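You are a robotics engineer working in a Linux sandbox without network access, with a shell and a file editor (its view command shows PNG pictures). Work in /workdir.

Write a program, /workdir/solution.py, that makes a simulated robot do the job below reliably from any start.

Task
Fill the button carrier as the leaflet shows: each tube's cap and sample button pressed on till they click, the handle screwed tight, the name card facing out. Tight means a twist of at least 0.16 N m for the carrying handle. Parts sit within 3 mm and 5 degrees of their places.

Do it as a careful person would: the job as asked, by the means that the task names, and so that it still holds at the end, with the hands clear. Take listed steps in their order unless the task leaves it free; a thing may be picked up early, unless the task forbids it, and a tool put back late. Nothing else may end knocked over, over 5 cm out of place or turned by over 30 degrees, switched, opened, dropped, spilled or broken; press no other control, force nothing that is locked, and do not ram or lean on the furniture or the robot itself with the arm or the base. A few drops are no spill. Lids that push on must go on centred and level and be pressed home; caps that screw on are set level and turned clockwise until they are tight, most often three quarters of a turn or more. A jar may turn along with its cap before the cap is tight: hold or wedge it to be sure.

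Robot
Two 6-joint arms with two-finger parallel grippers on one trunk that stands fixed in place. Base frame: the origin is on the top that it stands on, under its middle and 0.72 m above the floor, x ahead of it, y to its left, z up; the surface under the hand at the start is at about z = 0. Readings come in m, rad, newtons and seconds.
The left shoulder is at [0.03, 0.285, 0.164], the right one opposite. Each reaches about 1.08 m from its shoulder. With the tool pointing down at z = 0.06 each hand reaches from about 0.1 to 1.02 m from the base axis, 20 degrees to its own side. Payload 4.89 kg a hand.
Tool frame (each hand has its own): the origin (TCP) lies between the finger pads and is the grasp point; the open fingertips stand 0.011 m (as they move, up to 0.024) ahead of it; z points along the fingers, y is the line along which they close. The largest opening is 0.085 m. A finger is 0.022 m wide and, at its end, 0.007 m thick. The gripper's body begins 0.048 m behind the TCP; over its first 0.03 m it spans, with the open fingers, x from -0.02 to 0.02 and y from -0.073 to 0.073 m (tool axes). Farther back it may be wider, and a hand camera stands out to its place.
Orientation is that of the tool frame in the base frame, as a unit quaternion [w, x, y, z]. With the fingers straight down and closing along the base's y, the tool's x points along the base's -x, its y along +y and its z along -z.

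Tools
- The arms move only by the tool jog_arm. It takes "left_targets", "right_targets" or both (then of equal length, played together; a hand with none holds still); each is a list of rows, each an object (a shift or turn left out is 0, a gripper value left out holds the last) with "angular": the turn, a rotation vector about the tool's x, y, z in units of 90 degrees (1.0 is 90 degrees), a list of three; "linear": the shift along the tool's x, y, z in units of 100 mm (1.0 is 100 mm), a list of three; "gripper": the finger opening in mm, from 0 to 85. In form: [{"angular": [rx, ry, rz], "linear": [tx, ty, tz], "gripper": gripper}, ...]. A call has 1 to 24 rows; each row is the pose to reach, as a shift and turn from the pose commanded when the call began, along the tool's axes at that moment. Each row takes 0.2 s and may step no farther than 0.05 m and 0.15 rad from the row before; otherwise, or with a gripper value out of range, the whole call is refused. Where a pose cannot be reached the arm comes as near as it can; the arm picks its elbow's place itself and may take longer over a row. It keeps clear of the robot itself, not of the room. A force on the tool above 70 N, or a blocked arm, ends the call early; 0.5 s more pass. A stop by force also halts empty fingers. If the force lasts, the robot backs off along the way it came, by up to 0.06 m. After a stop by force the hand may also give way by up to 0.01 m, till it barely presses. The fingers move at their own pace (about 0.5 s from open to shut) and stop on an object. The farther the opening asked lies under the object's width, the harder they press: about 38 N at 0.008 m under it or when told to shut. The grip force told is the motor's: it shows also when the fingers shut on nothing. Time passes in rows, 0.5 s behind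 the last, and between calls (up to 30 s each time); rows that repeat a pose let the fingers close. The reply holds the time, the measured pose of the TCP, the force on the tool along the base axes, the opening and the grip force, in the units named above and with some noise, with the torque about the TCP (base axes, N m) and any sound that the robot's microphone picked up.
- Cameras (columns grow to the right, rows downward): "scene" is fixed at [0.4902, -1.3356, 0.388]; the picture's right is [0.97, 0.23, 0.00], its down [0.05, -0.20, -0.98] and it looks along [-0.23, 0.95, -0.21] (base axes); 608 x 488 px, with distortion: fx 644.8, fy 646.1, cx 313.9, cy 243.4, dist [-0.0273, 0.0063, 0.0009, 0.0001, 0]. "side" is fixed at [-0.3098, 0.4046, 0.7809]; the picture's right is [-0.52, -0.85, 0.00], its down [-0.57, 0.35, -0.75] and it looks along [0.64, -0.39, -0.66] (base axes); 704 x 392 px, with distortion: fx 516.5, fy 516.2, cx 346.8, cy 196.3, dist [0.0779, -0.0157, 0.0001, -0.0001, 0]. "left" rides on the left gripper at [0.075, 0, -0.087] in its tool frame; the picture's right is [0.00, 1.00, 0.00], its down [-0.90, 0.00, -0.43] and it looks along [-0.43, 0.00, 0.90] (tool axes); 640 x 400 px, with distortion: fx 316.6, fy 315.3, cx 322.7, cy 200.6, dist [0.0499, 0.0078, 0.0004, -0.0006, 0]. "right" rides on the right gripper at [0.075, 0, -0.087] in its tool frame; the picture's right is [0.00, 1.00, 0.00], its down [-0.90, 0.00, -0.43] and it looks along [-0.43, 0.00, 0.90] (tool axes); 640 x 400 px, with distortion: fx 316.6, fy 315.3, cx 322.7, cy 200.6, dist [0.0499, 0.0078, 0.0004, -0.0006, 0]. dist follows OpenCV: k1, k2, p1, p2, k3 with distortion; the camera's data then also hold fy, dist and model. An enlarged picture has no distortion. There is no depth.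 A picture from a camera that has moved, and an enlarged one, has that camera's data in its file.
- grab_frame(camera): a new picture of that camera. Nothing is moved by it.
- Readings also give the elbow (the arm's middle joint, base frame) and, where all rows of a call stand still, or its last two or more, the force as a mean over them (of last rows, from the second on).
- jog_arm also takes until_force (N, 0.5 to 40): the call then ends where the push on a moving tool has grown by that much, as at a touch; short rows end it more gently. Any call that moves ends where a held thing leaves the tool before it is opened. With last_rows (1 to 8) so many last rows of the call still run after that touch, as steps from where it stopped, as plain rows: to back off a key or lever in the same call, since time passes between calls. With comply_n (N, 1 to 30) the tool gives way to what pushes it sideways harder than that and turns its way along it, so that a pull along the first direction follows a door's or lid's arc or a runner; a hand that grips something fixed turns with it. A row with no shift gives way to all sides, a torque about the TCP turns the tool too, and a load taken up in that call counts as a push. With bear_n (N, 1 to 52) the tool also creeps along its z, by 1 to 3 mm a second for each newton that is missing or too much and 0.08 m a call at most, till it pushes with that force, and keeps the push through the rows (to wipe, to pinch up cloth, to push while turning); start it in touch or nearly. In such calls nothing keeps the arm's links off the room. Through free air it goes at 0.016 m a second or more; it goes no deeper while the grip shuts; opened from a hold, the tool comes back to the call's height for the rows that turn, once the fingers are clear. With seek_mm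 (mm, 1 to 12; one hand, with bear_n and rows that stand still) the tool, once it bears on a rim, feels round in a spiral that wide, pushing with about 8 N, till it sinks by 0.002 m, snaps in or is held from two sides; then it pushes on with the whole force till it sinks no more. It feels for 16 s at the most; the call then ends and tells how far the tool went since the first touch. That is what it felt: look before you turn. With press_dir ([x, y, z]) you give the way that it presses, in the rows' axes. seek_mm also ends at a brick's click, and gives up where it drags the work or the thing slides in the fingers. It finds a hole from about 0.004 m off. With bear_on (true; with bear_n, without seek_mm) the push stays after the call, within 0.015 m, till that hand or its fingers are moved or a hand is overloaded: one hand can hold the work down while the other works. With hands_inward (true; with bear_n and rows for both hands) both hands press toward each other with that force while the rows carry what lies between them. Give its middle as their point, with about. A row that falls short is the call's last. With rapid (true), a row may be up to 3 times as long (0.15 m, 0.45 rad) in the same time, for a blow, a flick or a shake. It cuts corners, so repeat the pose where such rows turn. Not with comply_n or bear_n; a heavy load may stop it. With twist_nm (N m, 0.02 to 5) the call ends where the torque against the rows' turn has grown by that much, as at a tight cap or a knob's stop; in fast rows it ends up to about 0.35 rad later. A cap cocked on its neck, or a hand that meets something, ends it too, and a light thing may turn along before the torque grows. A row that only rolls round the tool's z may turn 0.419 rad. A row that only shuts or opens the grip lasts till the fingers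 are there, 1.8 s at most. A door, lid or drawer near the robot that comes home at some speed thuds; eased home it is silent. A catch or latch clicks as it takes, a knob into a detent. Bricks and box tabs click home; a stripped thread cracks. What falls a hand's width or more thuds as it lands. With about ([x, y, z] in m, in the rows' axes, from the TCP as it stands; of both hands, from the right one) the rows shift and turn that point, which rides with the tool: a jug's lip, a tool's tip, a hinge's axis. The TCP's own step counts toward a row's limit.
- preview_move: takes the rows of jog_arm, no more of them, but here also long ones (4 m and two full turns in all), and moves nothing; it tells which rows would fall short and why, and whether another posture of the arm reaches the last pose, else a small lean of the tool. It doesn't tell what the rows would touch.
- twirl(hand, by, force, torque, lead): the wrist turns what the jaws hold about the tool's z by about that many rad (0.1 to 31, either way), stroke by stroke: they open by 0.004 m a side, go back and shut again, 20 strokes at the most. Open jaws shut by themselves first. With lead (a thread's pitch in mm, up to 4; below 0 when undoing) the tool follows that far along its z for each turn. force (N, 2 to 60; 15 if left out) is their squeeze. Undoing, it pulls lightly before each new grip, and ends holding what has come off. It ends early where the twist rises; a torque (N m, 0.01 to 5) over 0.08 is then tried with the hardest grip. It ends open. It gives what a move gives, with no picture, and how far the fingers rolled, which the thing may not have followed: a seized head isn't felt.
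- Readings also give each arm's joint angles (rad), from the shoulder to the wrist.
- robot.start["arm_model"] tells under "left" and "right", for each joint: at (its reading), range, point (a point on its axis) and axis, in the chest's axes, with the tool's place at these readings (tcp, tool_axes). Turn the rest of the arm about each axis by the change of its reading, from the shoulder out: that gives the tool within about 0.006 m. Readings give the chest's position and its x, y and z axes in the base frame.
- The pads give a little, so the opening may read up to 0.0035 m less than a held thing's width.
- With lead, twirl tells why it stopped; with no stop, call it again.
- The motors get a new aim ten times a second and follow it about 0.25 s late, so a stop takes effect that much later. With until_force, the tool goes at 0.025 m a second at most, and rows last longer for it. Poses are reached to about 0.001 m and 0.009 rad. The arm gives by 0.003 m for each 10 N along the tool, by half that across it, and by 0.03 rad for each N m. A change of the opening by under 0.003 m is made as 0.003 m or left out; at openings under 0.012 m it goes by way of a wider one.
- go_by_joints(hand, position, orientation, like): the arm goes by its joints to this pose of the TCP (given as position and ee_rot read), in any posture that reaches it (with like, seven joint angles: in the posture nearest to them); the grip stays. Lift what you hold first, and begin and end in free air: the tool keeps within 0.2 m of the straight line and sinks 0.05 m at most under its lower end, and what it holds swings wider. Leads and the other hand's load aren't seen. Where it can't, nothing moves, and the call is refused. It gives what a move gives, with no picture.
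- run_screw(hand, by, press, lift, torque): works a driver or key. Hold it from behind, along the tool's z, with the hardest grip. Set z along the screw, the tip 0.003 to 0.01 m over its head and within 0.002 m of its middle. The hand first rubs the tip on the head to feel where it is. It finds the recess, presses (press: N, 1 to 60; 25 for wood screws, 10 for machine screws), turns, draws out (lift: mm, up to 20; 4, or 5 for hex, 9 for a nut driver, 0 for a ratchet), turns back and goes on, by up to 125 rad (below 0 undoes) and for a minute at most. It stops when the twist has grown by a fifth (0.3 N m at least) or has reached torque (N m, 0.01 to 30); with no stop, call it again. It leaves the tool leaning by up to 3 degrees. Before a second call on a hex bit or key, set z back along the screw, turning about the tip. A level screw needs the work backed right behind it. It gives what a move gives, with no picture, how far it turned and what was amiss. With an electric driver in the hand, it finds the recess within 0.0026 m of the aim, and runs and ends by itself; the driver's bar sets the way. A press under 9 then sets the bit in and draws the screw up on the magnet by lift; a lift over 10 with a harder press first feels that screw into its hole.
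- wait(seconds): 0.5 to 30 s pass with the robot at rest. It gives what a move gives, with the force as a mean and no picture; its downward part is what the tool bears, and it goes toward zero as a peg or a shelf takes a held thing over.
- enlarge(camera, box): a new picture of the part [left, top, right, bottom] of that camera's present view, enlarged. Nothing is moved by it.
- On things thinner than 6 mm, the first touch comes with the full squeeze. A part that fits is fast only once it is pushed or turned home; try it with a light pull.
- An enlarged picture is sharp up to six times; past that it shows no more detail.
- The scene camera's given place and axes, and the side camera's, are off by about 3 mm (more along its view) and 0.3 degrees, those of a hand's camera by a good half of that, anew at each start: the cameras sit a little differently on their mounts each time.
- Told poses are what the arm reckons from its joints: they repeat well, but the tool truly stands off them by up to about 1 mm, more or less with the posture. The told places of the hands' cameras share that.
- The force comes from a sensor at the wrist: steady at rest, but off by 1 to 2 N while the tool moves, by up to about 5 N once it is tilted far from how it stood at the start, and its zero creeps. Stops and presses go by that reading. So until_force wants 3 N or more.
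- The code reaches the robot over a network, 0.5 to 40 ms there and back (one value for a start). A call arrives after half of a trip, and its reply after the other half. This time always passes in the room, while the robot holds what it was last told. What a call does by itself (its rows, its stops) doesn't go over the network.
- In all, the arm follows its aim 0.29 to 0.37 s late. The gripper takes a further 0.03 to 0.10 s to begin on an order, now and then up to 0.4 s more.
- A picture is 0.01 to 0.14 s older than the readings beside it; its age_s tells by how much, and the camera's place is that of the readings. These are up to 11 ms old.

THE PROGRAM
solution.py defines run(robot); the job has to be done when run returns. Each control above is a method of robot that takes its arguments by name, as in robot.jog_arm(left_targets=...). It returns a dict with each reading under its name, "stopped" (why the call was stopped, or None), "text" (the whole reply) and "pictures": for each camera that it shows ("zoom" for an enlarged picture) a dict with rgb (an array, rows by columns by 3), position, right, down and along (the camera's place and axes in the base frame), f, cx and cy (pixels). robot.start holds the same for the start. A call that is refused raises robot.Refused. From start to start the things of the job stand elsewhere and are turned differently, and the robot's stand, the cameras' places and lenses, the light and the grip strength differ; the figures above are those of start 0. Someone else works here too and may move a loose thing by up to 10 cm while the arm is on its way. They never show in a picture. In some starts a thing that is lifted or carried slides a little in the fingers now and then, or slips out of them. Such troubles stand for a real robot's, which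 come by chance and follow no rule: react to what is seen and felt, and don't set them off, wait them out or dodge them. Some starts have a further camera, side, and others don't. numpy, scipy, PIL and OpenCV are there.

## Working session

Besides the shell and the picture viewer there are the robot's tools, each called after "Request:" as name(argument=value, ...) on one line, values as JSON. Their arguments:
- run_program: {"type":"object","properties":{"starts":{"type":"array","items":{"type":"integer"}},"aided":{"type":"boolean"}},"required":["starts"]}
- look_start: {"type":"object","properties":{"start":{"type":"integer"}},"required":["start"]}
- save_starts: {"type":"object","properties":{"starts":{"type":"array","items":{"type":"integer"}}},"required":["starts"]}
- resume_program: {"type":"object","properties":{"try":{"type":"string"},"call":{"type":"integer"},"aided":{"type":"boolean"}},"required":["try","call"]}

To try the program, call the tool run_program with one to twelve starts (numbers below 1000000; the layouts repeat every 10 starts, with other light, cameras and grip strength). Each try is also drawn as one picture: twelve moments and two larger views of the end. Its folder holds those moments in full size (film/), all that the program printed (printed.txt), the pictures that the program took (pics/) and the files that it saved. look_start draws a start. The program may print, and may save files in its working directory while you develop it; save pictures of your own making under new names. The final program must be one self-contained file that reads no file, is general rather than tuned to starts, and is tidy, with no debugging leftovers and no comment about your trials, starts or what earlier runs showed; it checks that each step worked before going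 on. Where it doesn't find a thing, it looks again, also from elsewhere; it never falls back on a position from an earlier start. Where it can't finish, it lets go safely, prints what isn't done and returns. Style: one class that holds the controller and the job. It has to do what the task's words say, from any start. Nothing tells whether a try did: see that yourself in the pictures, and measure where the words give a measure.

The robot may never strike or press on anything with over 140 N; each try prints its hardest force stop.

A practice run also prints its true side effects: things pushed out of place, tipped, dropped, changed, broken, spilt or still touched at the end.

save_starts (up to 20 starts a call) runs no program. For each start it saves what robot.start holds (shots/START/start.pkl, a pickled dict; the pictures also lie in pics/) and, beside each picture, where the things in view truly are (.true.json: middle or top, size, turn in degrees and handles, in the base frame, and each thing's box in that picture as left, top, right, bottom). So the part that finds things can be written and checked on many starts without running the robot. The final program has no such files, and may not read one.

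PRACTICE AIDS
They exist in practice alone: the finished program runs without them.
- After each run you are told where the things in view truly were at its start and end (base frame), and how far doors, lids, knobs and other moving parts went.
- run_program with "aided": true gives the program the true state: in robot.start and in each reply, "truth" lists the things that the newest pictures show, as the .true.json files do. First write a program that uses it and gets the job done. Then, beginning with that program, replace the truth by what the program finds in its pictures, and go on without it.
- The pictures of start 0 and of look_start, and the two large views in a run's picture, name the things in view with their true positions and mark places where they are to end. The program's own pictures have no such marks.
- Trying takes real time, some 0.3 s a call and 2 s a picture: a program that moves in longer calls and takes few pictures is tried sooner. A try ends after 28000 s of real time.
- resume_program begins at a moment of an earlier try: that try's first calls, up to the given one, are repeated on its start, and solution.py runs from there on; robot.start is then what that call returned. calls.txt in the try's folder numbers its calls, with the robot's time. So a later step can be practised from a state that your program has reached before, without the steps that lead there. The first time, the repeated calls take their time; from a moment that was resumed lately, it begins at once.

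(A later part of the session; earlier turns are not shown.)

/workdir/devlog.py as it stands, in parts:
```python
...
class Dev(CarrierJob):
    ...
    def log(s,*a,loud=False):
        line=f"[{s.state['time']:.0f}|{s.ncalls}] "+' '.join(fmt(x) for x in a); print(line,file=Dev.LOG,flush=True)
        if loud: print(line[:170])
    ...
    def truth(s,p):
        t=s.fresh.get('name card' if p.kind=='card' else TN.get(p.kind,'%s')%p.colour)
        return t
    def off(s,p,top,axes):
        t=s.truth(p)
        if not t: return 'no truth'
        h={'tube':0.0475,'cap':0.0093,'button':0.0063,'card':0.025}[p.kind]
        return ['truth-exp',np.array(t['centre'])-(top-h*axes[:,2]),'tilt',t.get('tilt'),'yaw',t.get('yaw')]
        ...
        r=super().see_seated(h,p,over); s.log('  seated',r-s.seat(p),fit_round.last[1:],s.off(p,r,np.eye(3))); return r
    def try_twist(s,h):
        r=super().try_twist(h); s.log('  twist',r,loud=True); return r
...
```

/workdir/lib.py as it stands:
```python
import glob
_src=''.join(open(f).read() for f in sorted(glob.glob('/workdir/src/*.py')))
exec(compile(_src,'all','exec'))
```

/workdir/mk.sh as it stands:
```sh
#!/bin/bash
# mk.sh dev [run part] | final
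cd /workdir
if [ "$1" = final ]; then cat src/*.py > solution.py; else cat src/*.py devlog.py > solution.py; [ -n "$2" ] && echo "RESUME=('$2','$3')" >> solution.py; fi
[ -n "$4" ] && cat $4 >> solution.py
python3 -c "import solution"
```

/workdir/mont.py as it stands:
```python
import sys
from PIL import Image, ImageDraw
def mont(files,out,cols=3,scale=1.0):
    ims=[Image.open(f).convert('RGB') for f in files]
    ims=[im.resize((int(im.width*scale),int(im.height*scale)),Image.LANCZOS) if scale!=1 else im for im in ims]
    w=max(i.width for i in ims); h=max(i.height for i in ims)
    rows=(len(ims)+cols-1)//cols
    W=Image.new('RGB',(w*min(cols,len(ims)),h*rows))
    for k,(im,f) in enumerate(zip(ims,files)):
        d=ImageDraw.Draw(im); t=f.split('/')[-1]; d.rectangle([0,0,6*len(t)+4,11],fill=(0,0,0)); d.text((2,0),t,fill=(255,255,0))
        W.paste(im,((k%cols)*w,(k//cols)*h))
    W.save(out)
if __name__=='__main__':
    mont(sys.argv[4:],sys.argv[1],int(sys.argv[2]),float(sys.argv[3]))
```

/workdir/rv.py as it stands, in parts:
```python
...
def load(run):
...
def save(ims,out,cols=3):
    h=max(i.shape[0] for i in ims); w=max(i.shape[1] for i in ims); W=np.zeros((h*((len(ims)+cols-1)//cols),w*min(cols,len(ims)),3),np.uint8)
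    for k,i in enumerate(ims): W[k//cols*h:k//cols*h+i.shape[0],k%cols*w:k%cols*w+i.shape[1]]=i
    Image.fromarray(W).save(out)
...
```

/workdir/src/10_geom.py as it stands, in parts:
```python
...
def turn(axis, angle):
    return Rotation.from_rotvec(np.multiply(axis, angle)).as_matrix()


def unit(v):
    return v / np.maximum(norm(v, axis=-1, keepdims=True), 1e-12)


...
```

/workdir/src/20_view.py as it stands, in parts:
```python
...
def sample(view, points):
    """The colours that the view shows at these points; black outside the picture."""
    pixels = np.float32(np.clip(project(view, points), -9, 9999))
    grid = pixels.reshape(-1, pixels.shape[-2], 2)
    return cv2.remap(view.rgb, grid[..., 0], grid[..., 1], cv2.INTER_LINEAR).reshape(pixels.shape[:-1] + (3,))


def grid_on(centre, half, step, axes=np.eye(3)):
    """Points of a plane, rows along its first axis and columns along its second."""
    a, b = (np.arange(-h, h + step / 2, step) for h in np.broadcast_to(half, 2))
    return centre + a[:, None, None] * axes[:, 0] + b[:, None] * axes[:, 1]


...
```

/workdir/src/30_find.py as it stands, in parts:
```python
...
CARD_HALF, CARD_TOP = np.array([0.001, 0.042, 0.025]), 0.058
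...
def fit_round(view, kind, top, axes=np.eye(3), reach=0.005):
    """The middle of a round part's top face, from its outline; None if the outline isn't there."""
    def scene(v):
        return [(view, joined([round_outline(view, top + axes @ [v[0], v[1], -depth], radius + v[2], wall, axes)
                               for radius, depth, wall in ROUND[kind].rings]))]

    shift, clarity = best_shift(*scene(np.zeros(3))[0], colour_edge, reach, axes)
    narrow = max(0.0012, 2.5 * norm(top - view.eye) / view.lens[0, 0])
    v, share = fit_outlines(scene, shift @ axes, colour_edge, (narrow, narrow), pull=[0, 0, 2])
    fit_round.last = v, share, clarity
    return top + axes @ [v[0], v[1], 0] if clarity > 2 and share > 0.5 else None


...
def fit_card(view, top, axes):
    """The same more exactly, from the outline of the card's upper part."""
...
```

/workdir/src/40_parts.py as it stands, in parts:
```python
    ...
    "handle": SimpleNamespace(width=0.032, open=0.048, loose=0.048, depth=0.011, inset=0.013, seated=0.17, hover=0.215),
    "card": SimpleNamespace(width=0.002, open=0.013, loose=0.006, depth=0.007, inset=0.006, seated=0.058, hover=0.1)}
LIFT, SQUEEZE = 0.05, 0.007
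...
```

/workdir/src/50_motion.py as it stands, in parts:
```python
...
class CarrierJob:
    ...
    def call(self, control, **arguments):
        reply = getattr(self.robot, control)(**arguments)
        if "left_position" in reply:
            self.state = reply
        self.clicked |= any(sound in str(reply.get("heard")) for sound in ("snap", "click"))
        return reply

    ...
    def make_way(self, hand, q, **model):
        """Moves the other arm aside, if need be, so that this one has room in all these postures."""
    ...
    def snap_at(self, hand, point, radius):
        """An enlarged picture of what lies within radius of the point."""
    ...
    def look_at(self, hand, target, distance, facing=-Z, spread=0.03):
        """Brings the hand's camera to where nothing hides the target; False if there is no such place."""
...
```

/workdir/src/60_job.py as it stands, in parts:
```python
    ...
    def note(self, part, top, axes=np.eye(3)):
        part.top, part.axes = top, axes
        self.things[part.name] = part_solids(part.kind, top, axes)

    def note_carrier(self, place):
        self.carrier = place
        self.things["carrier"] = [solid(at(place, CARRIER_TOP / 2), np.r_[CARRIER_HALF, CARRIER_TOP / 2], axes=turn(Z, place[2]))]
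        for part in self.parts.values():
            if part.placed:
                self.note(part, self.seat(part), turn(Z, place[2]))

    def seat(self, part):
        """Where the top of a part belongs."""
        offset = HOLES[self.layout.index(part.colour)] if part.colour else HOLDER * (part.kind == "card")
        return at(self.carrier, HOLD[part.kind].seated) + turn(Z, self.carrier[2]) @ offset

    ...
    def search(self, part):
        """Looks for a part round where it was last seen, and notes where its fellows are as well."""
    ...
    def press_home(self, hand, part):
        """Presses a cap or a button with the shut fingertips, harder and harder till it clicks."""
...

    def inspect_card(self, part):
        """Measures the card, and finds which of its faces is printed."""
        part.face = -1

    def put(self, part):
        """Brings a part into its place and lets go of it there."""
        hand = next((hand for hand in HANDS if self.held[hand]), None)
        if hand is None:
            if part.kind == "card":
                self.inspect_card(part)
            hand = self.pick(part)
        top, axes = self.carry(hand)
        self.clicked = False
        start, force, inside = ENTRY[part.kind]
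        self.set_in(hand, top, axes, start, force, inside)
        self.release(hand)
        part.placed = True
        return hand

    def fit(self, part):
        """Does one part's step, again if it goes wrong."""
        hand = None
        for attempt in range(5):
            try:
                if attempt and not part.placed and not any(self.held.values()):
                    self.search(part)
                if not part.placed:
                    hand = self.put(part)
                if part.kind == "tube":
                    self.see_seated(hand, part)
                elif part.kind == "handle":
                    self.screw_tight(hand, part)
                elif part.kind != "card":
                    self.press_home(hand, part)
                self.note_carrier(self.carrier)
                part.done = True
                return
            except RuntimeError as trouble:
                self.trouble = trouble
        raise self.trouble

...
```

```bash
cd /workdir && cat runs/020_start30/log.txt | cut -c1-200 | awk '/FIT teal button/{f=1} f' | head -120
```

```text
[543|304] FIT teal button
[543|304]   plan left cost 0.2975 tilt 0 (0.0 0.0 19.0) 0.2
[544|305]     fingers 39 38.8 0
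[547|307]   spot (0.4 -0.9 0.0) [0.8417 2.75] [truth-exp (-0.2 0.1 0.3) tilt 0 yaw -177]
[551|310]     fingers 16 22.8 31.6
[556|313]   hold 0.0228 30.8 moved (0.3 -0.1 0.0) dr -0.1382 [0.8333 2.534] [truth-exp (-0.9 0.7 -0.0) tilt 0 yaw -177]
[556|314]   seat (252.5 -93.8 117.2) (0.3 -0.0 0.0) [0.9833 6.177]
[561|316]     heard snap
[561|316]   lower 0.2006 (0.5 0.4 0.2) (0.00 0.30 -0.80) True
[562|317]     fingers 39 39.2 0
[565|320]   seated (-0.0 0.7 1.0) [0.8917 2.747] [truth-exp (0.8 0.1 -0.9) tilt 0 yaw -176]
[566|321]     fingers 0 0 28.3
[572|324] FIT blue button
[572|324]   plan left cost 1.162 tilt 12 (4.4 0.0 19.6) 0.4
[574|325]     fingers 39 38.8 0.1
[583|328]   spot (-0.7 1.3 0.0) [0.7833 2.83] [truth-exp (0.5 -0.4 0.3) tilt 0 yaw -177]
[587|331]     fingers 16 22.8 31.1
[595|335]   hold 0.0228 30.7 moved (0.5 -0.1 0.1) dr -0.3327 [0.5917 2.255] [truth-exp (1.0 0.8 0.0) tilt 0 yaw -101]
[595|336]   seat (167.7 42.9 117.2) (-0.4 0.7 0.0) [0.7 4.41]
[600|338]   lower 1.116 (0.5 -0.6 1.1) (0.40 0.00 1.20) True
[602|339]     fingers 39 39.2 0.1
[605|342]   seated (-0.5 0.3 1.0) [0.675 2.019] [truth-exp (1.4 0.5 0.1) tilt 0 yaw -102]
[606|343]     fingers 0 0 28.2
[612|346]     heard snap
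[614|347] FIT purple button
[614|347]   plan left cost 0.3388 tilt 0 (0.0 0.0 19.0) 0.2
[615|348]     fingers 39 38.8 0.1
[619|350]   spot (-0.9 -1.2 0.0) [0.825 2.502] no truth
[623|353]     fingers 16 22.8 31
[628|356]   hold 0.0228 31.4 moved (0.6 0.1 -0.0) dr -0.08918 [0.875 2.735] no truth
[628|357]   seat (167.1 -26.4 117.2) (-1.0 -0.6 0.0) [0.8833 5.871]
[633|359]   lower 1.302 (0.5 0.2 1.3) (-0.20 0.10 1.10) True
[634|360]     fingers 39 39.6 0.1
[638|363]   seated (-1.3 -0.7 1.0) [0.8583 2.031] no truth
[639|364]     fingers 0 0 28.4
[644|367]     heard snap
[646|368] FIT orange button
[646|368]   plan left cost 0.4738 tilt 0 (0.0 0.0 19.0) 0.2
[647|369]     fingers 39 38.8 0.1
[651|371]   spot (-0.6 -1.1 0.0) [0.8417 2.624] no truth
[655|374]     fingers 16 22.8 30.5
[661|377]   hold 0.0228 30.8 moved (0.6 -0.1 0.0) dr -0.1335 [0.8583 2.798] no truth
[661|378]   seat (167.1 -94.0 117.2) (-1.1 -0.2 0.0) [0.8333 7.406]
[666|380]     heard snap
[666|380]   lower 0.4001 (0.1 -0.2 0.4) (0.40 0.10 -0.90) True
[667|381]     fingers 39 39.6 0.1
[670|384]   seated (-0.8 0.2 1.0) [0.8083 2.087] no truth
[671|385]     fingers 0 0 28.2
[677|388] FIT handle
[677|388]   plan right cost 0.4446 tilt 0 (0.0 0.0 -0.6) 0.1
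[678|389]     fingers 48 48 0.1
[696|394]   spot (-1.0 1.6 0.0) [0.6167 3.66] no truth
[701|397]     fingers 25 31.6 31.1
[709|400]   hold 0.0316 31.2 moved (-0.8 0.3 -0.0) dr -0.2993 [0.6167 3.118] no truth
[709|401]   seat (209.7 -24.8 170.0) (-0.4 1.0 0.0) [0.3187 1.742]
[714|403]   lower 5.606 (1.0 0.8 5.6) (2.80 0.90 0.70) True
[715|404]     fingers 48 48.4 0.1
[718|407]   seated (0.5 0.6 5.0) [0.5833 3.518] no truth
[767|410]     twirl 12 12.01 None (210.2 -24.4 171.7)
[819|411]     twirl 12 12.01 None (210.4 -25.0 169.7)
[842|412]     twirl 12 0.541 the twist at the wrist rose to the torque asked for (210.2 -24.8 169.8)
[854|413]     twirl 0.7 0 the twist at the wrist rose to the torque asked for (210.2 -24.8 170.1)
[856|414]     fingers 0 31.6 39.7
[859|417]     fingers 48 48.4 0.1
[859|417]   twist 0.275
[861|418] FIT card
[861|418]   plan right cost 1.25 tilt 0 (-0.0 -33.0 11.1) 0.8
[863|419]     fingers 13 13.2 0
[867|421]   spot (-1.0 -0.3 0.0) [1] [truth-exp (1.0 1.3 0.0) tilt 0 yaw -98]
[872|424]     fingers 0 2 33.5
[879|427]   hold 0.002 33.1 moved (0.0 0.0 0.0) dr 0.03667 [0.5833 3.518] [truth-exp (-0.4 1.4 -0.8) tilt 0 yaw -90]
[879|428]   seat (125.6 -25.7 58.0) (-1.1 -1.3 0.0) [0.3743 2.295]
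[883|430]   lower 1.887 (0.5 0.2 1.9) (1.20 0.60 1.20) True
[885|431]     fingers 6 6 0
[893|434] END []
[893|435] card {'name': 'name card', 'centre': [0.126, -0.024, 0.034], 'size': [0.084, 0.002, 0.05], 'yaw': -90.0, 'tilt': 0, 'foot_top_z': [0.009, 0.059]} 
```

View /workdir/runs/020_start30/film.png

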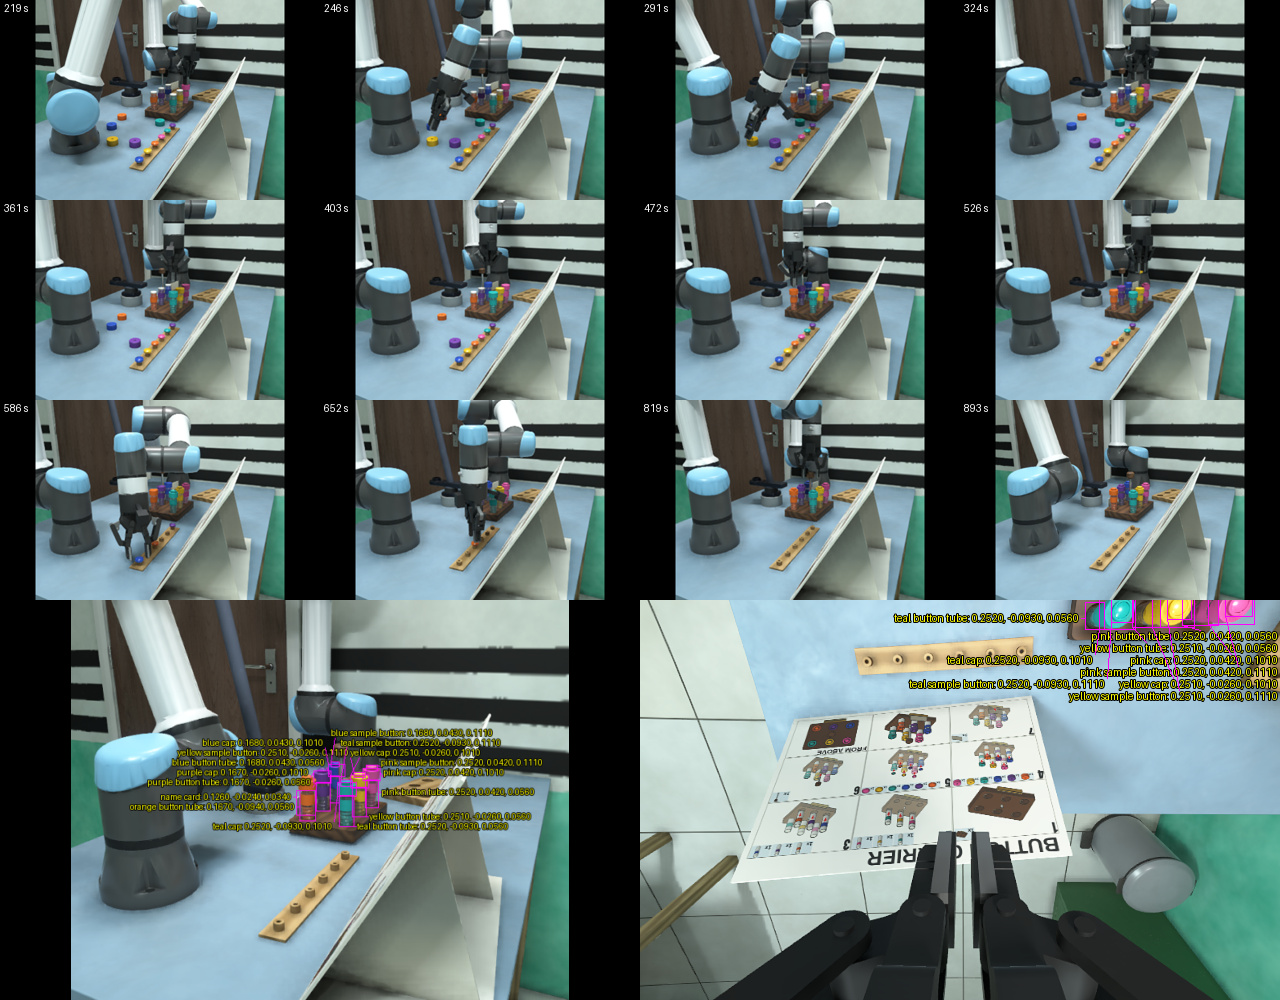

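```bash
cd /workdir && cat > t22.py <<'E'
from rv import *
E=load('020'); ims=[]
for e in E:
    if e.now in('card','handle'): print(e.why,e.file,e.eye*1e3); ims.append(np.asarray(Image.open(e.file).convert('RGB'))[::1,::1])
save([cv2.resize(i,None,fx=0.7,fy=0.7,interpolation=cv2.INTER_AREA) for i in ims],'v/m.png')
E
python3 t22.py; ls runs/020_start30/film; cat runs/020_start30/log.txt | cut -c1-150 | grep seated
```

```text
spot /workdir/runs/020_start30/pics/447_zoom.png [ 62.2  88.8 280.2]
check_hold /workdir/runs/020_start30/pics/453_zoom.png [158.7 -77.6 297.5]
sight_seat /workdir/runs/020_start30/pics/454_right.png [158.7 -77.6 297.5]
see_seated /workdir/runs/020_start30/pics/460_zoom.png [158.1 -77.  307.3]
spot /workdir/runs/020_start30/pics/477_zoom.png [ 81.4 167.3 201.6]
check_hold /workdir/runs/020_start30/pics/483_zoom.png [ 125.8 -131.   194.5]
sight_seat /workdir/runs/020_start30/pics/484_right.png [ 125.8 -131.   194.5]
00_219s.png
01_246s.png
02_291s.png
03_324s.png
04_361s.png
05_403s.png
06_472s.png
07_526s.png
08_586s.png
09_652s.png
10_819s.png
11_893s.png
[503|280]   seated (-0.4 -0.1 1.0) [0.875 2.542] [truth-exp (0.3 -0.2 -0.9) tilt 0 yaw -161]
[536|300]   seated (-0.6 -0.0 1.0) [0.8333 2.53] [truth-exp (0.5 -0.2 -0.9) tilt 0 yaw -161]
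[565|320]   seated (-0.0 0.7 1.0) [0.8917 2.747] [truth-exp (0.8 0.1 -0.9) tilt 0 yaw -176]
[605|342]   seated (-0.5 0.3 1.0) [0.675 2.019] [truth-exp (1.4 0.5 0.1) tilt 0 yaw -102]
[638|363]   seated (-1.3 -0.7 1.0) [0.8583 2.031] no truth
[670|384]   seated (-0.8 0.2 1.0) [0.8083 2.087] no truth
[718|407]   seated (0.5 0.6 5.0) [0.5833 3.518] no truth
```

View /workdir/v/m.png

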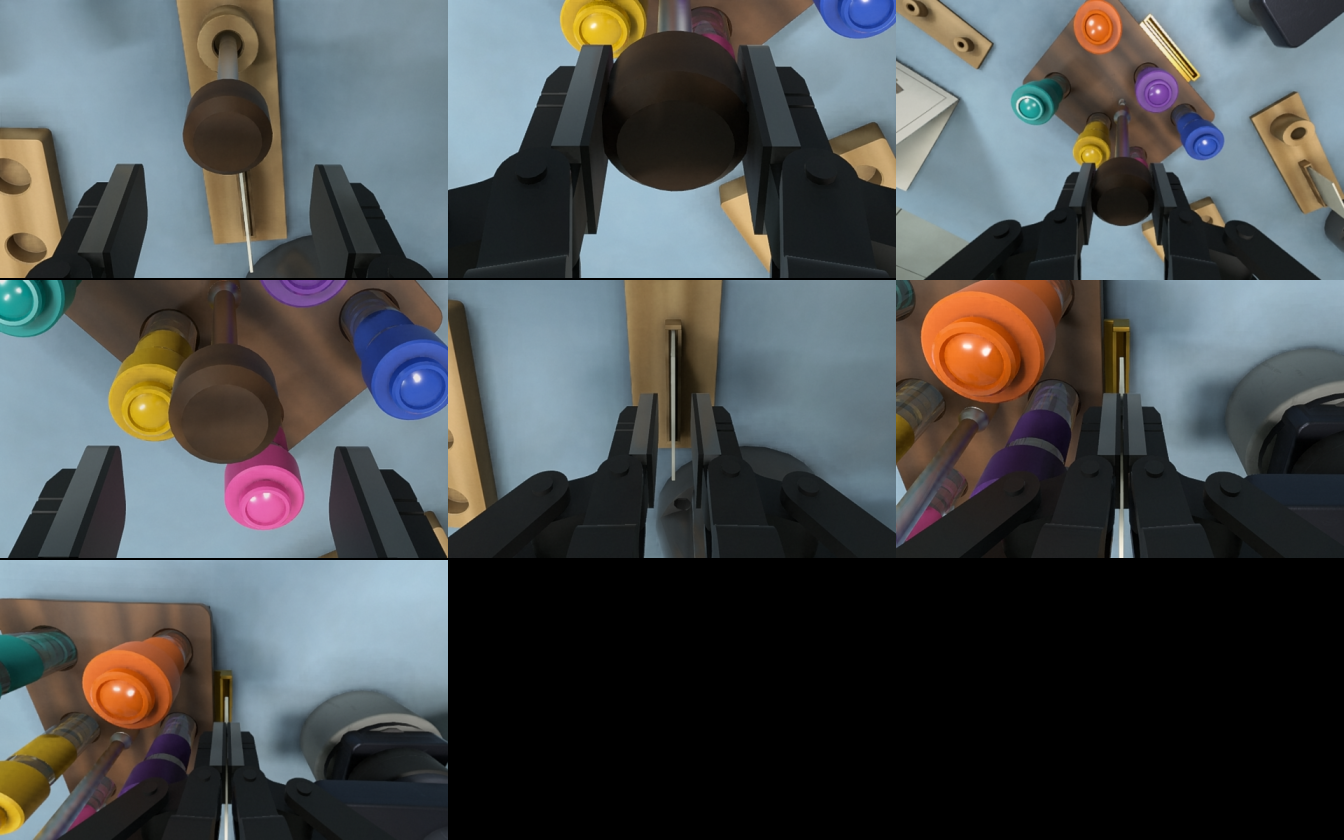

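```bash
cd /workdir && cat > x.py <<'E'
def run(robot):
    j=Dev(robot)
    vars(j).update(pickle.load(open(glob.glob('/workdir/runs/020*/ck_card_*.pkl')[0],'rb')))
    p=j.parts['card',None]; p.placed=True; j.note_carrier(j.carrier); c=j.seat(p)-0.02*Z
    for hand in ('right',):
      for f in ((0.6,0.4,-1),(0.6,-0.4,-1),(0.3,0,-1),(1,0.8,-1)):
        ok=j.look_at(hand,c,0.25,unit(np.array(f))); print(hand,f,ok)
        if ok: v=j.snap_at(hand,c,0.06); print(v.eye,j.truth(p),fit_card(v,j.seat(p)+0.001*Z,np.eye(3)),fit_card.last)
    j.call('enlarge',camera='scene',box=[200,150,440,340])
    pickle.dump(j.saved,open('views.pkl','wb'))
E
./mk.sh dev "" "" x.py; tail -3 runs/020_start30/calls.txt
```

```text
435 891.8 s jog_arm
436 892.6 s jog_arm
437 892.6 s enlarge
```

Request:
resume_program(try="020_start30", call=434, aided=true)

```text
start 30: the program ran to its end; ended at 903 s after 12 calls; force stops 0; side effects: none; picture: runs/021_start30/film.png
truly, at the start (base frame, m): pink button tube middle [0.281, 0.287, 0.053], turned -105.0 degrees; yellow button tube middle [0.33, 0.203, 0.053], turned -105.0 degrees; teal button tube middle [0.263, 0.221, 0.053], turned -105.0 degrees; blue button tube middle [0.366, 0.334, 0.053], turned -105.0 degrees; purple button tube middle [0.299, 0.353, 0.053], turned -105.0 degrees; orange button tube middle [0.348, 0.269, 0.053], turned -105.0 degrees; name card middle [0.099, 0.274, 0.033], turned -98.0 degrees; pink cap middle [0.224, -0.29, 0.01], turned 165.0 degrees; pink sample button middle [0.302, -0.297, 0.018], turned -177.0 degrees; yellow cap middle [0.168, -0.373, 0.01], turned -160.0 degrees; yellow sample button middle [0.307, -0.396, 0.018], turned -177.0 degrees; teal cap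 middle [0.232, -0.169, 0.01], turned -173.0 degrees; teal sample button middle [0.299, -0.247, 0.018], turned -177.0 degrees; blue cap middle [0.092, -0.276, 0.01], turned 170.0 degrees; blue sample button middle [0.31, -0.446, 0.018], turned -177.0 degrees; purple cap middle [0.238, -0.352, 0.01], turned -180.0 degrees
truly, at the end (base frame, m): pink button tube middle [0.252, 0.042, 0.056], turned -150.0 degrees; yellow button tube middle [0.251, -0.026, 0.056], turned -135.0 degrees; teal button tube middle [0.252, -0.093, 0.056], turned -150.0 degrees; blue button tube middle [0.168, 0.043, 0.056], turned -166.0 degrees; purple button tube middle [0.167, -0.026, 0.056], turned 180.0 degrees; orange button tube middle [0.167, -0.094, 0.056], turned -165.0 degrees; name card middle [0.126, -0.024, 0.034], turned -90.0 degrees; pink cap middle [0.252, 0.042, 0.101], turned 180.0 degrees; pink sample button middle [0.252, 0.042, 0.111], turned -161.0 degrees; yellow cap middle [0.251, -0.026, 0.101], turned 156.0 degrees; yellow sample button middle [0.251, -0.026, 0.111], turned -162.0 degrees; teal cap middle [0.252, -0.093, 0.101], turned -173.0 degrees; teal sample button middle [0.252, -0.093, 0.111], turned -176.0 degrees; blue cap middle [0.168, 0.043, 0.101], turned -175.0 degrees; blue sample button middle [0.168, 0.043, 0.111], turned -102.0 degrees; purple cap middle [0.167, -0.026, 0.101], turned -165.0 degrees
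right (0.6, 0.4, -1) True
[ 0.01949783 -0.08574031  0.25062023] {'name': 'name card', 'centre': [0.126, -0.024, 0.034], 'size': [0.084, 0.002, 0.05], 'yaw': -90.0, 'tilt': 0, 'foot_top_z': [0.009, 0.059]} (array([ 0.12598255, -0.02400401,  0.059     ]), array([[ 0.99999907, -0.00136071,  0.        ],
       [ 0.00136071,  0.99999907,  0.        ],
       [ 0.        ,  0.        ,  1.        ]])) (array([-0.00074171,  0.00044433,  0.00136071]), np.float64(1.0))
right (0.6, -0.4, -1) True
[0.0402162  0.06132291 0.25110906] {'name': 'name card', 'centre': [0.126, -0.024, 0.034], 'size': [0.084, 0.002, 0.05], 'yaw': -90.0, 'tilt': 0, 'foot_top_z': [0.009, 0.059]} (array([ 0.1269524 , -0.02419055,  0.059     ]), array([[ 0.99999831, -0.00184031,  0.        ],
       [ 0.00184031,  0.99999831,  0.        ],
       [ 0.        ,  0.        ,  1.        ]])) (array([0.00022813, 0.00025778, 0.00184031]), np.float64(0.9444444444444444))
right (0.3, 0, -1) True
[ 0.0424484  -0.02477525  0.26870665] {'name': 'name card', 'centre': [0.126, -0.024, 0.034], 'size': [0.084, 0.002, 0.05], 'yaw': -90.0, 'tilt': 0, 'foot_top_z': [0.009, 0.059]} (array([ 0.12657573, -0.02405541,  0.059     ]), array([[ 9.99999783e-01, -6.59074919e-04,  0.00000000e+00],
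       [ 6.59074919e-04,  9.99999783e-01,  0.00000000e+00],
       [ 0.00000000e+00,  0.00000000e+00,  1.00000000e+00]])) (array([-0.00014853,  0.00039293,  0.00065907]), np.float64(1.0))
right (1, 0.8, -1) True
[ 0.01527097 -0.13609222  0.22732961] {'name': 'name card', 'centre': [0.126, -0.024, 0.034], 'size': [0.084, 0.002, 0.05], 'yaw': -90.0, 'tilt': 0, 'foot_top_z': [0.009, 0.059]} (array([ 0.12589117, -0.02382033,  0.059     ]), array([[ 0.99999876, -0.00157486,  0.        ],
       [ 0.00157486,  0.99999876,  0.        ],
       [ 0.        ,  0.        ,  1.        ]])) (array([-0.0008331 ,  0.000628  ,  0.00157486]), np.float64(1.0))
```

```bash
cd /workdir/runs/021_start30/pics && python3 ../../../mont.py ../../../v/m.png 2 0.9 $(ls *zoom.png | head -4); ls; ls /workdir/runs/008_start20/pics | grep png | tr '\n' ' '
```

```text
491_left.json
491_left.png
492_right.json
492_right.png
494_zoom.json
494_zoom.png
497_zoom.json
497_zoom.png
499_zoom.json
499_zoom.png
501_zoom.json
501_zoom.png
502_zoom.json
502_zoom.png
000_left.png 000_right.png 000_scene.png 000_side.png 004_right.png 008_right.png 012_right.png 016_zoom.png 019_zoom.png 024_zoom.png 028_zoom.png 033_zoom.png 037_zoom.png 041_zoom.png 045_zoom.png 049_zoom.png 053_zoom.png 059_left.png 063_zoom.png 066_zoom.png 070_zoom.png 074_zoom.png 078_zoom.png 082_zoom.png 086_zoom.png 
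```

View /workdir/v/m.png

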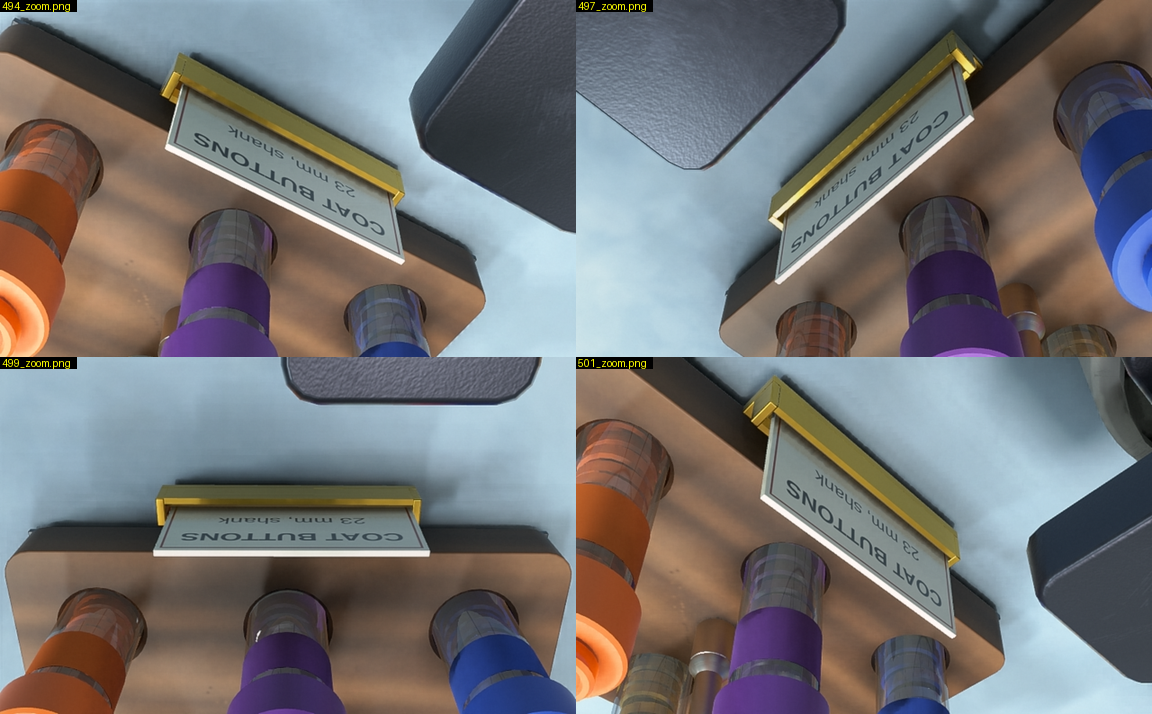

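```bash
cd /workdir && python3 - <<'E'
p='src/30_find.py'; s=open(p).read()
s+='''

def shows_print(view, top, axes):
    """Whether the face of the card that is turned to the camera has writing on it."""
    face = top - 0.016 * axes[:, 2] + np.sign((view.eye - top) @ axes[:, 0]) * CARD_HALF[0] * axes[:, 0]
    shade = sample(view, grid_on(face, (0.032, 0.008), 0.0004, axes[:, 1:])).mean(-1)
    paper = cv2.morphologyEx(shade, cv2.MORPH_CLOSE, np.ones((15, 1)))
    shows_print.last = np.mean(shade < 0.8 * paper)
    return np.mean(shade < 0.8 * paper) > 0.04
'''
open(p,'w').write(s)
p='src/60_job.py'; s=open(p).read()
a=s.index('    def inspect_card'); b=s.index('    def put(')
s=s[:a]+'''    def view_card(self, hand, top, axes, sides):
        """Looks at the card's face from the first of these sides that the hand can; gives its pose and its printed side."""
        middle = top - 0.02 * Z
        for side, aside in itertools.product(sides, (0, 0.5, -0.5)):
            if self.look_at(hand, middle, 0.25, unit(aside * axes[:, 1] - 0.6 * side * axes[:, 0] - Z)):
                view = self.snap_at(hand, middle, 0.065)
                pose, slant = fit_card(view, top, axes), unit(view.eye - middle) @ axes[:, 0]
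                if pose is not None and abs(slant) > 0.25:
                    return pose, np.sign(slant) * (1 if shows_print(view, *pose) else -1)
        raise RuntimeError("the card can't be made out")

    def inspect_card(self, part):
        if part.top is None:
            self.search(part)
        plan = self.plan(part)
        self.make_way(plan.hand, plan.postures, ignore=[part.name])
        pose, part.face = self.view_card(plan.hand, part.top, part.axes, (1, -1))
        self.note(part, *pose)

    def see_card(self, hand, part):
        """Checks that the card stands in its holder with its name facing out."""
        seat, axes = self.seat(part), turn(Z, self.carrier[2])
        (top, seen), face = self.view_card(hand, seat, axes, [-1])
        if face > 0 or norm(top - seat) > 0.004 or abs(seen[:, 1] @ axes[:, 0]) > 0.07:
            raise RuntimeError("the card doesn't stand right in its holder")

'''+s[b:]
s=s.replace('''                elif part.kind != "card":
                    self.press_home(hand, part)''','''                elif part.kind == "card":
                    self.see_card(hand, part)
                else:
                    self.press_home(hand, part)''')
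open(p,'w').write(s)
p='src/40_parts.py'; s=open(p).read()
s=s.replace("seated=0.058, hover=0.1)","seated=0.059, hover=0.1)")
open(p,'w').write(s)
p='src/30_find.py'; s=open(p).read()
s=s.replace("return top + axes @ [v[0], v[1], 0] if clarity > 2 and share > 0.5 else None","return top + axes @ [v[0], v[1], 0] if clarity > 1.6 and share > 0.5 else None")
open(p,'w').write(s)
s=open('devlog.py').read()
s=s.replace("    def try_twist(s,h):","""    def view_card(s,h,top,axes,sides):
        r=super().view_card(h,top,axes,sides); s.log('  card',r[0][0]-top,r[1],shows_print.last,fit_card.last[1],s.off(s.parts['card',None],*r[0]),loud=True); return r
    def try_twist(s,h):""")
open('devlog.py','w').write(s)
E
./mk.sh dev
```

```text
(no output)
```

Request:
run_program(starts=[31,32,33,34,35], aided=true)

```text
start 31: the program ran to its end; ended at 836 s after 416 calls; force stops 0; side effects: none; picture: runs/022_start31/film.png
truly, at the start (base frame, m): pink button tube middle [0.266, 0.218, 0.053], turned -81.0 degrees; yellow button tube middle [0.346, 0.162, 0.053], turned -81.0 degrees; teal button tube middle [0.277, 0.15, 0.053], turned -81.0 degrees; blue button tube middle [0.324, 0.296, 0.053], turned -81.0 degrees; purple button tube middle [0.255, 0.285, 0.053], turned -81.0 degrees; orange button tube middle [0.335, 0.229, 0.053], turned -81.0 degrees; name card middle [0.04, 0.277, 0.033], turned -75.0 degrees; pink cap middle [0.216, -0.307, 0.01], turned 176.0 degrees; pink sample button middle [0.3, -0.306, 0.018], turned 176.0 degrees; yellow cap middle [0.075, -0.297, 0.01], turned -160.0 degrees; yellow sample button middle [0.293, -0.406, 0.018], turned 176.0 degrees; teal cap middle [0.219, -0.229, 0.01], turned -179.0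 degrees; teal sample button middle [0.303, -0.256, 0.018], turned 176.0 degrees; blue cap middle [0.08, -0.195, 0.01], turned 154.0 degrees; blue sample button middle [0.29, -0.456, 0.018], turned 176.0 degrees; purple cap middle [0.21, -0.413, 0.01], turned 153.0 degrees
truly, at the end (base frame, m): pink button tube middle [0.252, 0.043, 0.056], turned -111.0 degrees; yellow button tube middle [0.251, -0.026, 0.056], turned -110.0 degrees; teal button tube middle [0.251, -0.094, 0.056], turned -111.0 degrees; blue button tube middle [0.168, 0.043, 0.056], turned -141.0 degrees; purple button tube middle [0.168, -0.026, 0.056], turned -141.0 degrees; orange button tube middle [0.167, -0.094, 0.056], turned -126.0 degrees; name card middle [0.127, -0.026, 0.034], turned -90.0 degrees; pink cap middle [0.252, 0.043, 0.101], turned -154.0 degrees; pink sample button middle [0.252, 0.043, 0.111], turned -169.0 degrees; yellow cap middle [0.251, -0.026, 0.101], turned -26.0 degrees; yellow sample button middle [0.251, -0.026, 0.111], turned -170.0 degrees; teal cap middle [0.251, -0.094, 0.101], turned -165.0 degrees; teal sample button middle [0.251, -0.094, 0.111], turned 176.0 degrees; blue cap middle [0.168, 0.043, 0.101], turned 168.0 degrees; blue sample button middle [0.168, 0.043, 0.111], turned -109.0 degrees; purple cap middle [0.168, -0.026, 0.101], turned 153.0 degrees
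[792|394]   twist 0.25
[799|397]   card (-0.9 0.3 0.0) -1 0 0.8387 [truth-exp (0.4 -0.8 0.0) tilt 0 yaw -75]
[831|414]   card (1.4 0.1 0.0) -1 0.1291 1 [truth-exp (1.4 0.1 0.0) tilt 0 yaw -90]
[836|415] END []

start 32: the program ran to its end; ended at 21 s after 14 calls; force stops 0; side effects: none; picture: runs/022_start32/film.png
truly, at the start (base frame, m): pink button tube middle [0.331, 0.257, 0.053], turned -64.0 degrees; yellow button tube middle [0.424, 0.227, 0.053], turned -64.0 degrees; teal button tube middle [0.361, 0.196, 0.053], turned -64.0 degrees; blue button tube middle [0.363, 0.349, 0.053], turned -64.0 degrees; purple button tube middle [0.301, 0.318, 0.053], turned -64.0 degrees; orange button tube middle [0.393, 0.288, 0.053], turned -64.0 degrees; name card middle [0.044, 0.242, 0.033], turned -97.0 degrees; pink cap middle [0.221, -0.299, 0.01], turned -175.0 degrees; pink sample button middle [0.33, -0.227, 0.018], turned -176.0 degrees; yellow cap middle [0.07, -0.309, 0.01], turned 158.0 degrees; yellow sample button middle [0.337, -0.326, 0.018], turned -176.0 degrees; teal cap middle [0.094, -0.201, 0.01], turned -143.0 degrees; teal sample button middle [0.326, -0.177, 0.018], turned -176.0 degrees; blue cap middle [0.241, -0.239, 0.01], turned -167.0 degrees; blue sample button middle [0.34, -0.376, 0.018], turned -176.0 degrees; purple cap middle [0.139, -0.303, 0.01], turned 176.0 degrees
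truly, at the end (base frame, m): pink button tube middle [0.331, 0.257, 0.053], turned -64.0 degrees; yellow button tube middle [0.424, 0.227, 0.053], turned -64.0 degrees; teal button tube middle [0.361, 0.196, 0.053], turned -64.0 degrees; blue button tube middle [0.363, 0.349, 0.053], turned -64.0 degrees; purple button tube middle [0.301, 0.318, 0.053], turned -64.0 degrees; orange button tube middle [0.393, 0.288, 0.053], turned -64.0 degrees; name card middle [0.044, 0.242, 0.033], turned -97.0 degrees; pink cap middle [0.221, -0.299, 0.01], turned -175.0 degrees; pink sample button middle [0.33, -0.227, 0.018], turned -176.0 degrees; yellow cap middle [0.07, -0.309, 0.01], turned 158.0 degrees; yellow sample button middle [0.337, -0.326, 0.018], turned -176.0 degrees; teal cap middle [0.094, -0.201, 0.01], turned -143.0 degrees; teal sample button middle [0.326, -0.177, 0.018], turned -176.0 degrees; blue cap middle [0.241, -0.239, 0.01], turned -167.0 degrees; blue sample button middle [0.34, -0.376, 0.018], turned -176.0 degrees; purple cap middle [0.139, -0.303, 0.01], turned 176.0 degrees
[20|13]   search teal tube None
Stopped: the teal tube is not to be seen
Not done: pink tube, purple tube, blue tube, teal tube, yellow tube, orange tube, pink cap, purple cap, blue cap, teal cap, yellow cap, orange cap, pink button, purple button, blue button, teal button, yellow button, orange button, handle, card
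[20|13] END [pink tube purple tube blue tube teal tube yellow tube orange tube pink cap purple cap blue cap teal cap yellow cap orange cap pink button purple button blue

start 33: the program ran to its end; ended at 22 s after 14 calls; force stops 0; side effects: none; picture: runs/022_start33/film.png
truly, at the start (base frame, m): pink button tube middle [0.294, 0.259, 0.053], turned -108.0 degrees; yellow button tube middle [0.339, 0.172, 0.053], turned -108.0 degrees; teal button tube middle [0.273, 0.194, 0.053], turned -108.0 degrees; blue button tube middle [0.381, 0.302, 0.053], turned -108.0 degrees; purple button tube middle [0.315, 0.323, 0.053], turned -108.0 degrees; orange button tube middle [0.36, 0.237, 0.053], turned -108.0 degrees; name card middle [0.168, 0.355, 0.033], turned -97.0 degrees; pink cap middle [0.228, -0.3, 0.01], turned 153.0 degrees; pink sample button middle [0.314, -0.329, 0.018], turned -177.0 degrees; yellow cap middle [0.164, -0.369, 0.01], turned 153.0 degrees; yellow sample button middle [0.32, -0.428, 0.018], turned -177.0 degrees; teal cap middle [0.218, -0.175, 0.01], turned -177.0 degrees; teal sample button middle [0.311, -0.279, 0.018], turned -177.0 degrees; blue cap middle [0.05, -0.219, 0.01], turned -177.0 degrees; blue sample button middle [0.322, -0.478, 0.018], turned -177.0 degrees; purple cap middle [0.225, -0.391, 0.01], turned -177.0 degrees
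truly, at the end (base frame, m): pink button tube middle [0.294, 0.259, 0.053], turned -108.0 degrees; yellow button tube middle [0.339, 0.172, 0.053], turned -108.0 degrees; teal button tube middle [0.273, 0.194, 0.053], turned -108.0 degrees; blue button tube middle [0.381, 0.302, 0.053], turned -108.0 degrees; purple button tube middle [0.315, 0.323, 0.053], turned -108.0 degrees; orange button tube middle [0.36, 0.237, 0.053], turned -108.0 degrees; name card middle [0.168, 0.355, 0.033], turned -97.0 degrees; pink cap middle [0.228, -0.3, 0.01], turned 153.0 degrees; pink sample button middle [0.314, -0.329, 0.018], turned -177.0 degrees; yellow cap middle [0.164, -0.369, 0.01], turned 153.0 degrees; yellow sample button middle [0.32, -0.428, 0.018], turned -177.0 degrees; teal cap middle [0.218, -0.175, 0.01], turned -177.0 degrees; teal sample button middle [0.311, -0.279, 0.018], turned -177.0 degrees; blue cap middle [0.05, -0.219, 0.01], turned -177.0 degrees; blue sample button middle [0.322, -0.478, 0.018], turned -177.0 degrees; purple cap middle [0.225, -0.391, 0.01], turned -177.0 degrees
[21|13]   search orange tube None
Stopped: the orange tube is not to be seen
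Not done: pink tube, purple tube, blue tube, teal tube, yellow tube, orange tube, pink cap, purple cap, blue cap, teal cap, yellow cap, orange cap, pink button, purple button, blue button, teal button, yellow button, orange button, handle, card
[21|13] END [pink tube purple tube blue tube teal tube yellow tube orange tube pink cap purple cap blue cap teal cap yellow cap orange cap pink button purple button blue

start 34: the program ran to its end; ended at 895 s after 434 calls; force stops 0; side effects: none; picture: runs/022_start34/film.png
truly, at the start (base frame, m): pink button tube middle [0.31, 0.264, 0.053], turned -101.0 degrees; yellow button tube middle [0.366, 0.184, 0.053], turned -101.0 degrees; teal button tube middle [0.297, 0.197, 0.053], turned -101.0 degrees; blue button tube middle [0.392, 0.317, 0.053], turned -101.0 degrees; purple button tube middle [0.323, 0.331, 0.053], turned -101.0 degrees; orange button tube middle [0.379, 0.25, 0.053], turned -101.0 degrees; name card middle [-0.025, 0.281, 0.033], turned -93.0 degrees; pink cap middle [0.167, -0.208, 0.01], turned -175.0 degrees; pink sample button middle [0.263, -0.166, 0.018], turned 175.0 degrees; yellow cap middle [0.055, -0.281, 0.01], turned 166.0 degrees; yellow sample button middle [0.255, -0.266, 0.018], turned 175.0 degrees; teal cap middle [0.162, -0.099, 0.01], turned 170.0 degrees; teal sample button middle [0.267, -0.116, 0.018], turned 175.0 degrees; blue cap middle [0.067, -0.205, 0.01], turned -179.0 degrees; blue sample button middle [0.251, -0.316, 0.018], turned 175.0 degrees; purple cap middle [0.141, -0.301, 0.01], turned -158.0 degrees
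truly, at the end (base frame, m): pink button tube middle [0.202, 0.143, 0.056], turned -131.0 degrees; yellow button tube middle [0.202, 0.075, 0.056], turned -131.0 degrees; teal button tube middle [0.202, 0.008, 0.056], turned -131.0 degrees; blue button tube middle [0.118, 0.143, 0.056], turned -161.0 degrees; purple button tube middle [0.118, 0.075, 0.056], turned -177.0 degrees; orange button tube middle [0.118, 0.007, 0.056], turned -161.0 degrees; name card middle [0.075, 0.075, 0.034], turned -90.0 degrees; pink cap middle [0.202, 0.143, 0.101], turned -145.0 degrees; pink sample button middle [0.202, 0.143, 0.111], turned -170.0 degrees; yellow cap middle [0.202, 0.075, 0.101], turned -105.0 degrees; yellow sample button middle [0.202, 0.075, 0.111], turned -170.0 degrees; teal cap middle [0.202, 0.008, 0.101], turned -176.0 degrees; teal sample button middle [0.202, 0.008, 0.111], turned 175.0 degrees; blue cap middle [0.118, 0.143, 0.101], turned -149.0 degrees; blue sample button middle [0.118, 0.143, 0.111], turned -170.0 degrees; purple cap middle [0.118, 0.075, 0.101], turned -23.0 degrees
[20|13]    card (-25.5 258.0 58.0) 23.01
[801|390]   twist 0.285
[844|408]   TROUBLE the card can't be made out
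[844|408]   search card (-25.5 258.0 58.0)
[847|410]   found (-25.5 280.5 58.0)
[852|412]   card (0.7 0.4 0.0) -1 0 0.9839 [truth-exp (-0.2 0.1 0.0) tilt 0 yaw -93]
[888|431]   card (-2.0 -0.8 0.0) -1 0.09529 0.8226 [truth-exp (1.5 -0.9 0.0) tilt 5 yaw -90]
[895|433] END []

start 35: the program ran to its end; ended at 16 s after 9 calls; force stops 0; side effects: none; picture: runs/022_start35/film.png
truly, at the start (base frame, m): pink button tube middle [0.276, 0.249, 0.053], turned -58.0 degrees; yellow button tube middle [0.371, 0.229, 0.053], turned -58.0 degrees; teal button tube middle [0.312, 0.192, 0.053], turned -58.0 degrees; blue button tube middle [0.299, 0.344, 0.053], turned -58.0 degrees; purple button tube middle [0.24, 0.307, 0.053], turned -58.0 degrees; orange button tube middle [0.335, 0.286, 0.053], turned -58.0 degrees; name card middle [0.096, 0.234, 0.033], turned -128.0 degrees; pink cap middle [0.213, -0.302, 0.01], turned 178.0 degrees; pink sample button middle [0.309, -0.35, 0.018], turned 175.0 degrees; yellow cap middle [0.024, -0.301, 0.01], turned -175.0 degrees; yellow sample button middle [0.301, -0.45, 0.018], turned 175.0 degrees; teal cap middle [0.332, -0.115, 0.01], turned 162.0 degrees; teal sample button middle [0.313, -0.3, 0.018], turned 175.0 degrees; blue cap middle [0.079, -0.315, 0.01], turned 175.0 degrees; blue sample button middle [0.296, -0.5, 0.018], turned 175.0 degrees; purple cap middle [0.15, -0.322, 0.01], turned -179.0 degrees
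truly, at the end (base frame, m): pink button tube middle [0.276, 0.249, 0.053], turned -58.0 degrees; yellow button tube middle [0.371, 0.229, 0.053], turned -58.0 degrees; teal button tube middle [0.312, 0.192, 0.053], turned -58.0 degrees; blue button tube middle [0.299, 0.344, 0.053], turned -58.0 degrees; purple button tube middle [0.24, 0.307, 0.053], turned -58.0 degrees; orange button tube middle [0.335, 0.286, 0.053], turned -58.0 degrees; name card middle [0.096, 0.234, 0.033], turned -128.0 degrees; pink cap middle [0.213, -0.302, 0.01], turned 178.0 degrees; pink sample button middle [0.309, -0.35, 0.018], turned 175.0 degrees; yellow cap middle [0.024, -0.301, 0.01], turned -175.0 degrees; yellow sample button middle [0.301, -0.45, 0.018], turned 175.0 degrees; teal cap middle [0.332, -0.115, 0.01], turned 162.0 degrees; teal sample button middle [0.313, -0.3, 0.018], turned 175.0 degrees; blue cap middle [0.079, -0.315, 0.01], turned 175.0 degrees; blue sample button middle [0.296, -0.5, 0.018], turned 175.0 degrees; purple cap middle [0.15, -0.322, 0.01], turned -179.0 degrees
Stopped: the leaflet can't be read
Not done: pink tube, purple tube, blue tube, teal tube, yellow tube, orange tube, pink cap, purple cap, blue cap, teal cap, yellow cap, orange cap, pink button, purple button, blue button, teal button, yellow button, orange button, handle, card
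[13|8] END [pink tube purple tube blue tube teal tube yellow tube orange tube pink cap purple cap blue cap teal cap yellow cap orange cap pink button purple button blue b
```

```bash
cd /workdir; ls runs/022_start32/pics runs/022_start35/pics | grep png | tr '\n' ' '; python3 mont.py v/m.png 3 0.7 $(ls runs/022_start32/pics/01[4-9]_left.png runs/022_start33/pics/01[4-9]_left.png | tail -4) $(ls runs/022_start35/pics/0*_right.png | tail -3); cat runs/022_start35/log.txt | cut -c1-200
```

```text
000_left.png 000_right.png 000_scene.png 000_side.png 003_right.png 004_right.png 007_right.png 009_right.png 012_left.png 013_left.png 015_left.png 016_zoom.png 000_left.png 000_right.png 000_scene.png 000_side.png 003_right.png 004_right.png 007_right.png 009_right.png 010_zoom.png [13|8] END [pink tube purple tube blue tube teal tube yellow tube orange tube pink cap purple cap blue cap teal cap yellow cap orange cap pink button purple button blue button teal button yellow butto
[13|9] card {'name': 'name card', 'centre': [0.096, 0.234, 0.033], 'size': [0.084, 0.002, 0.05], 'yaw': -128.0, 'tilt': 0, 'foot_top_z': [0.008, 0.058]} 
```

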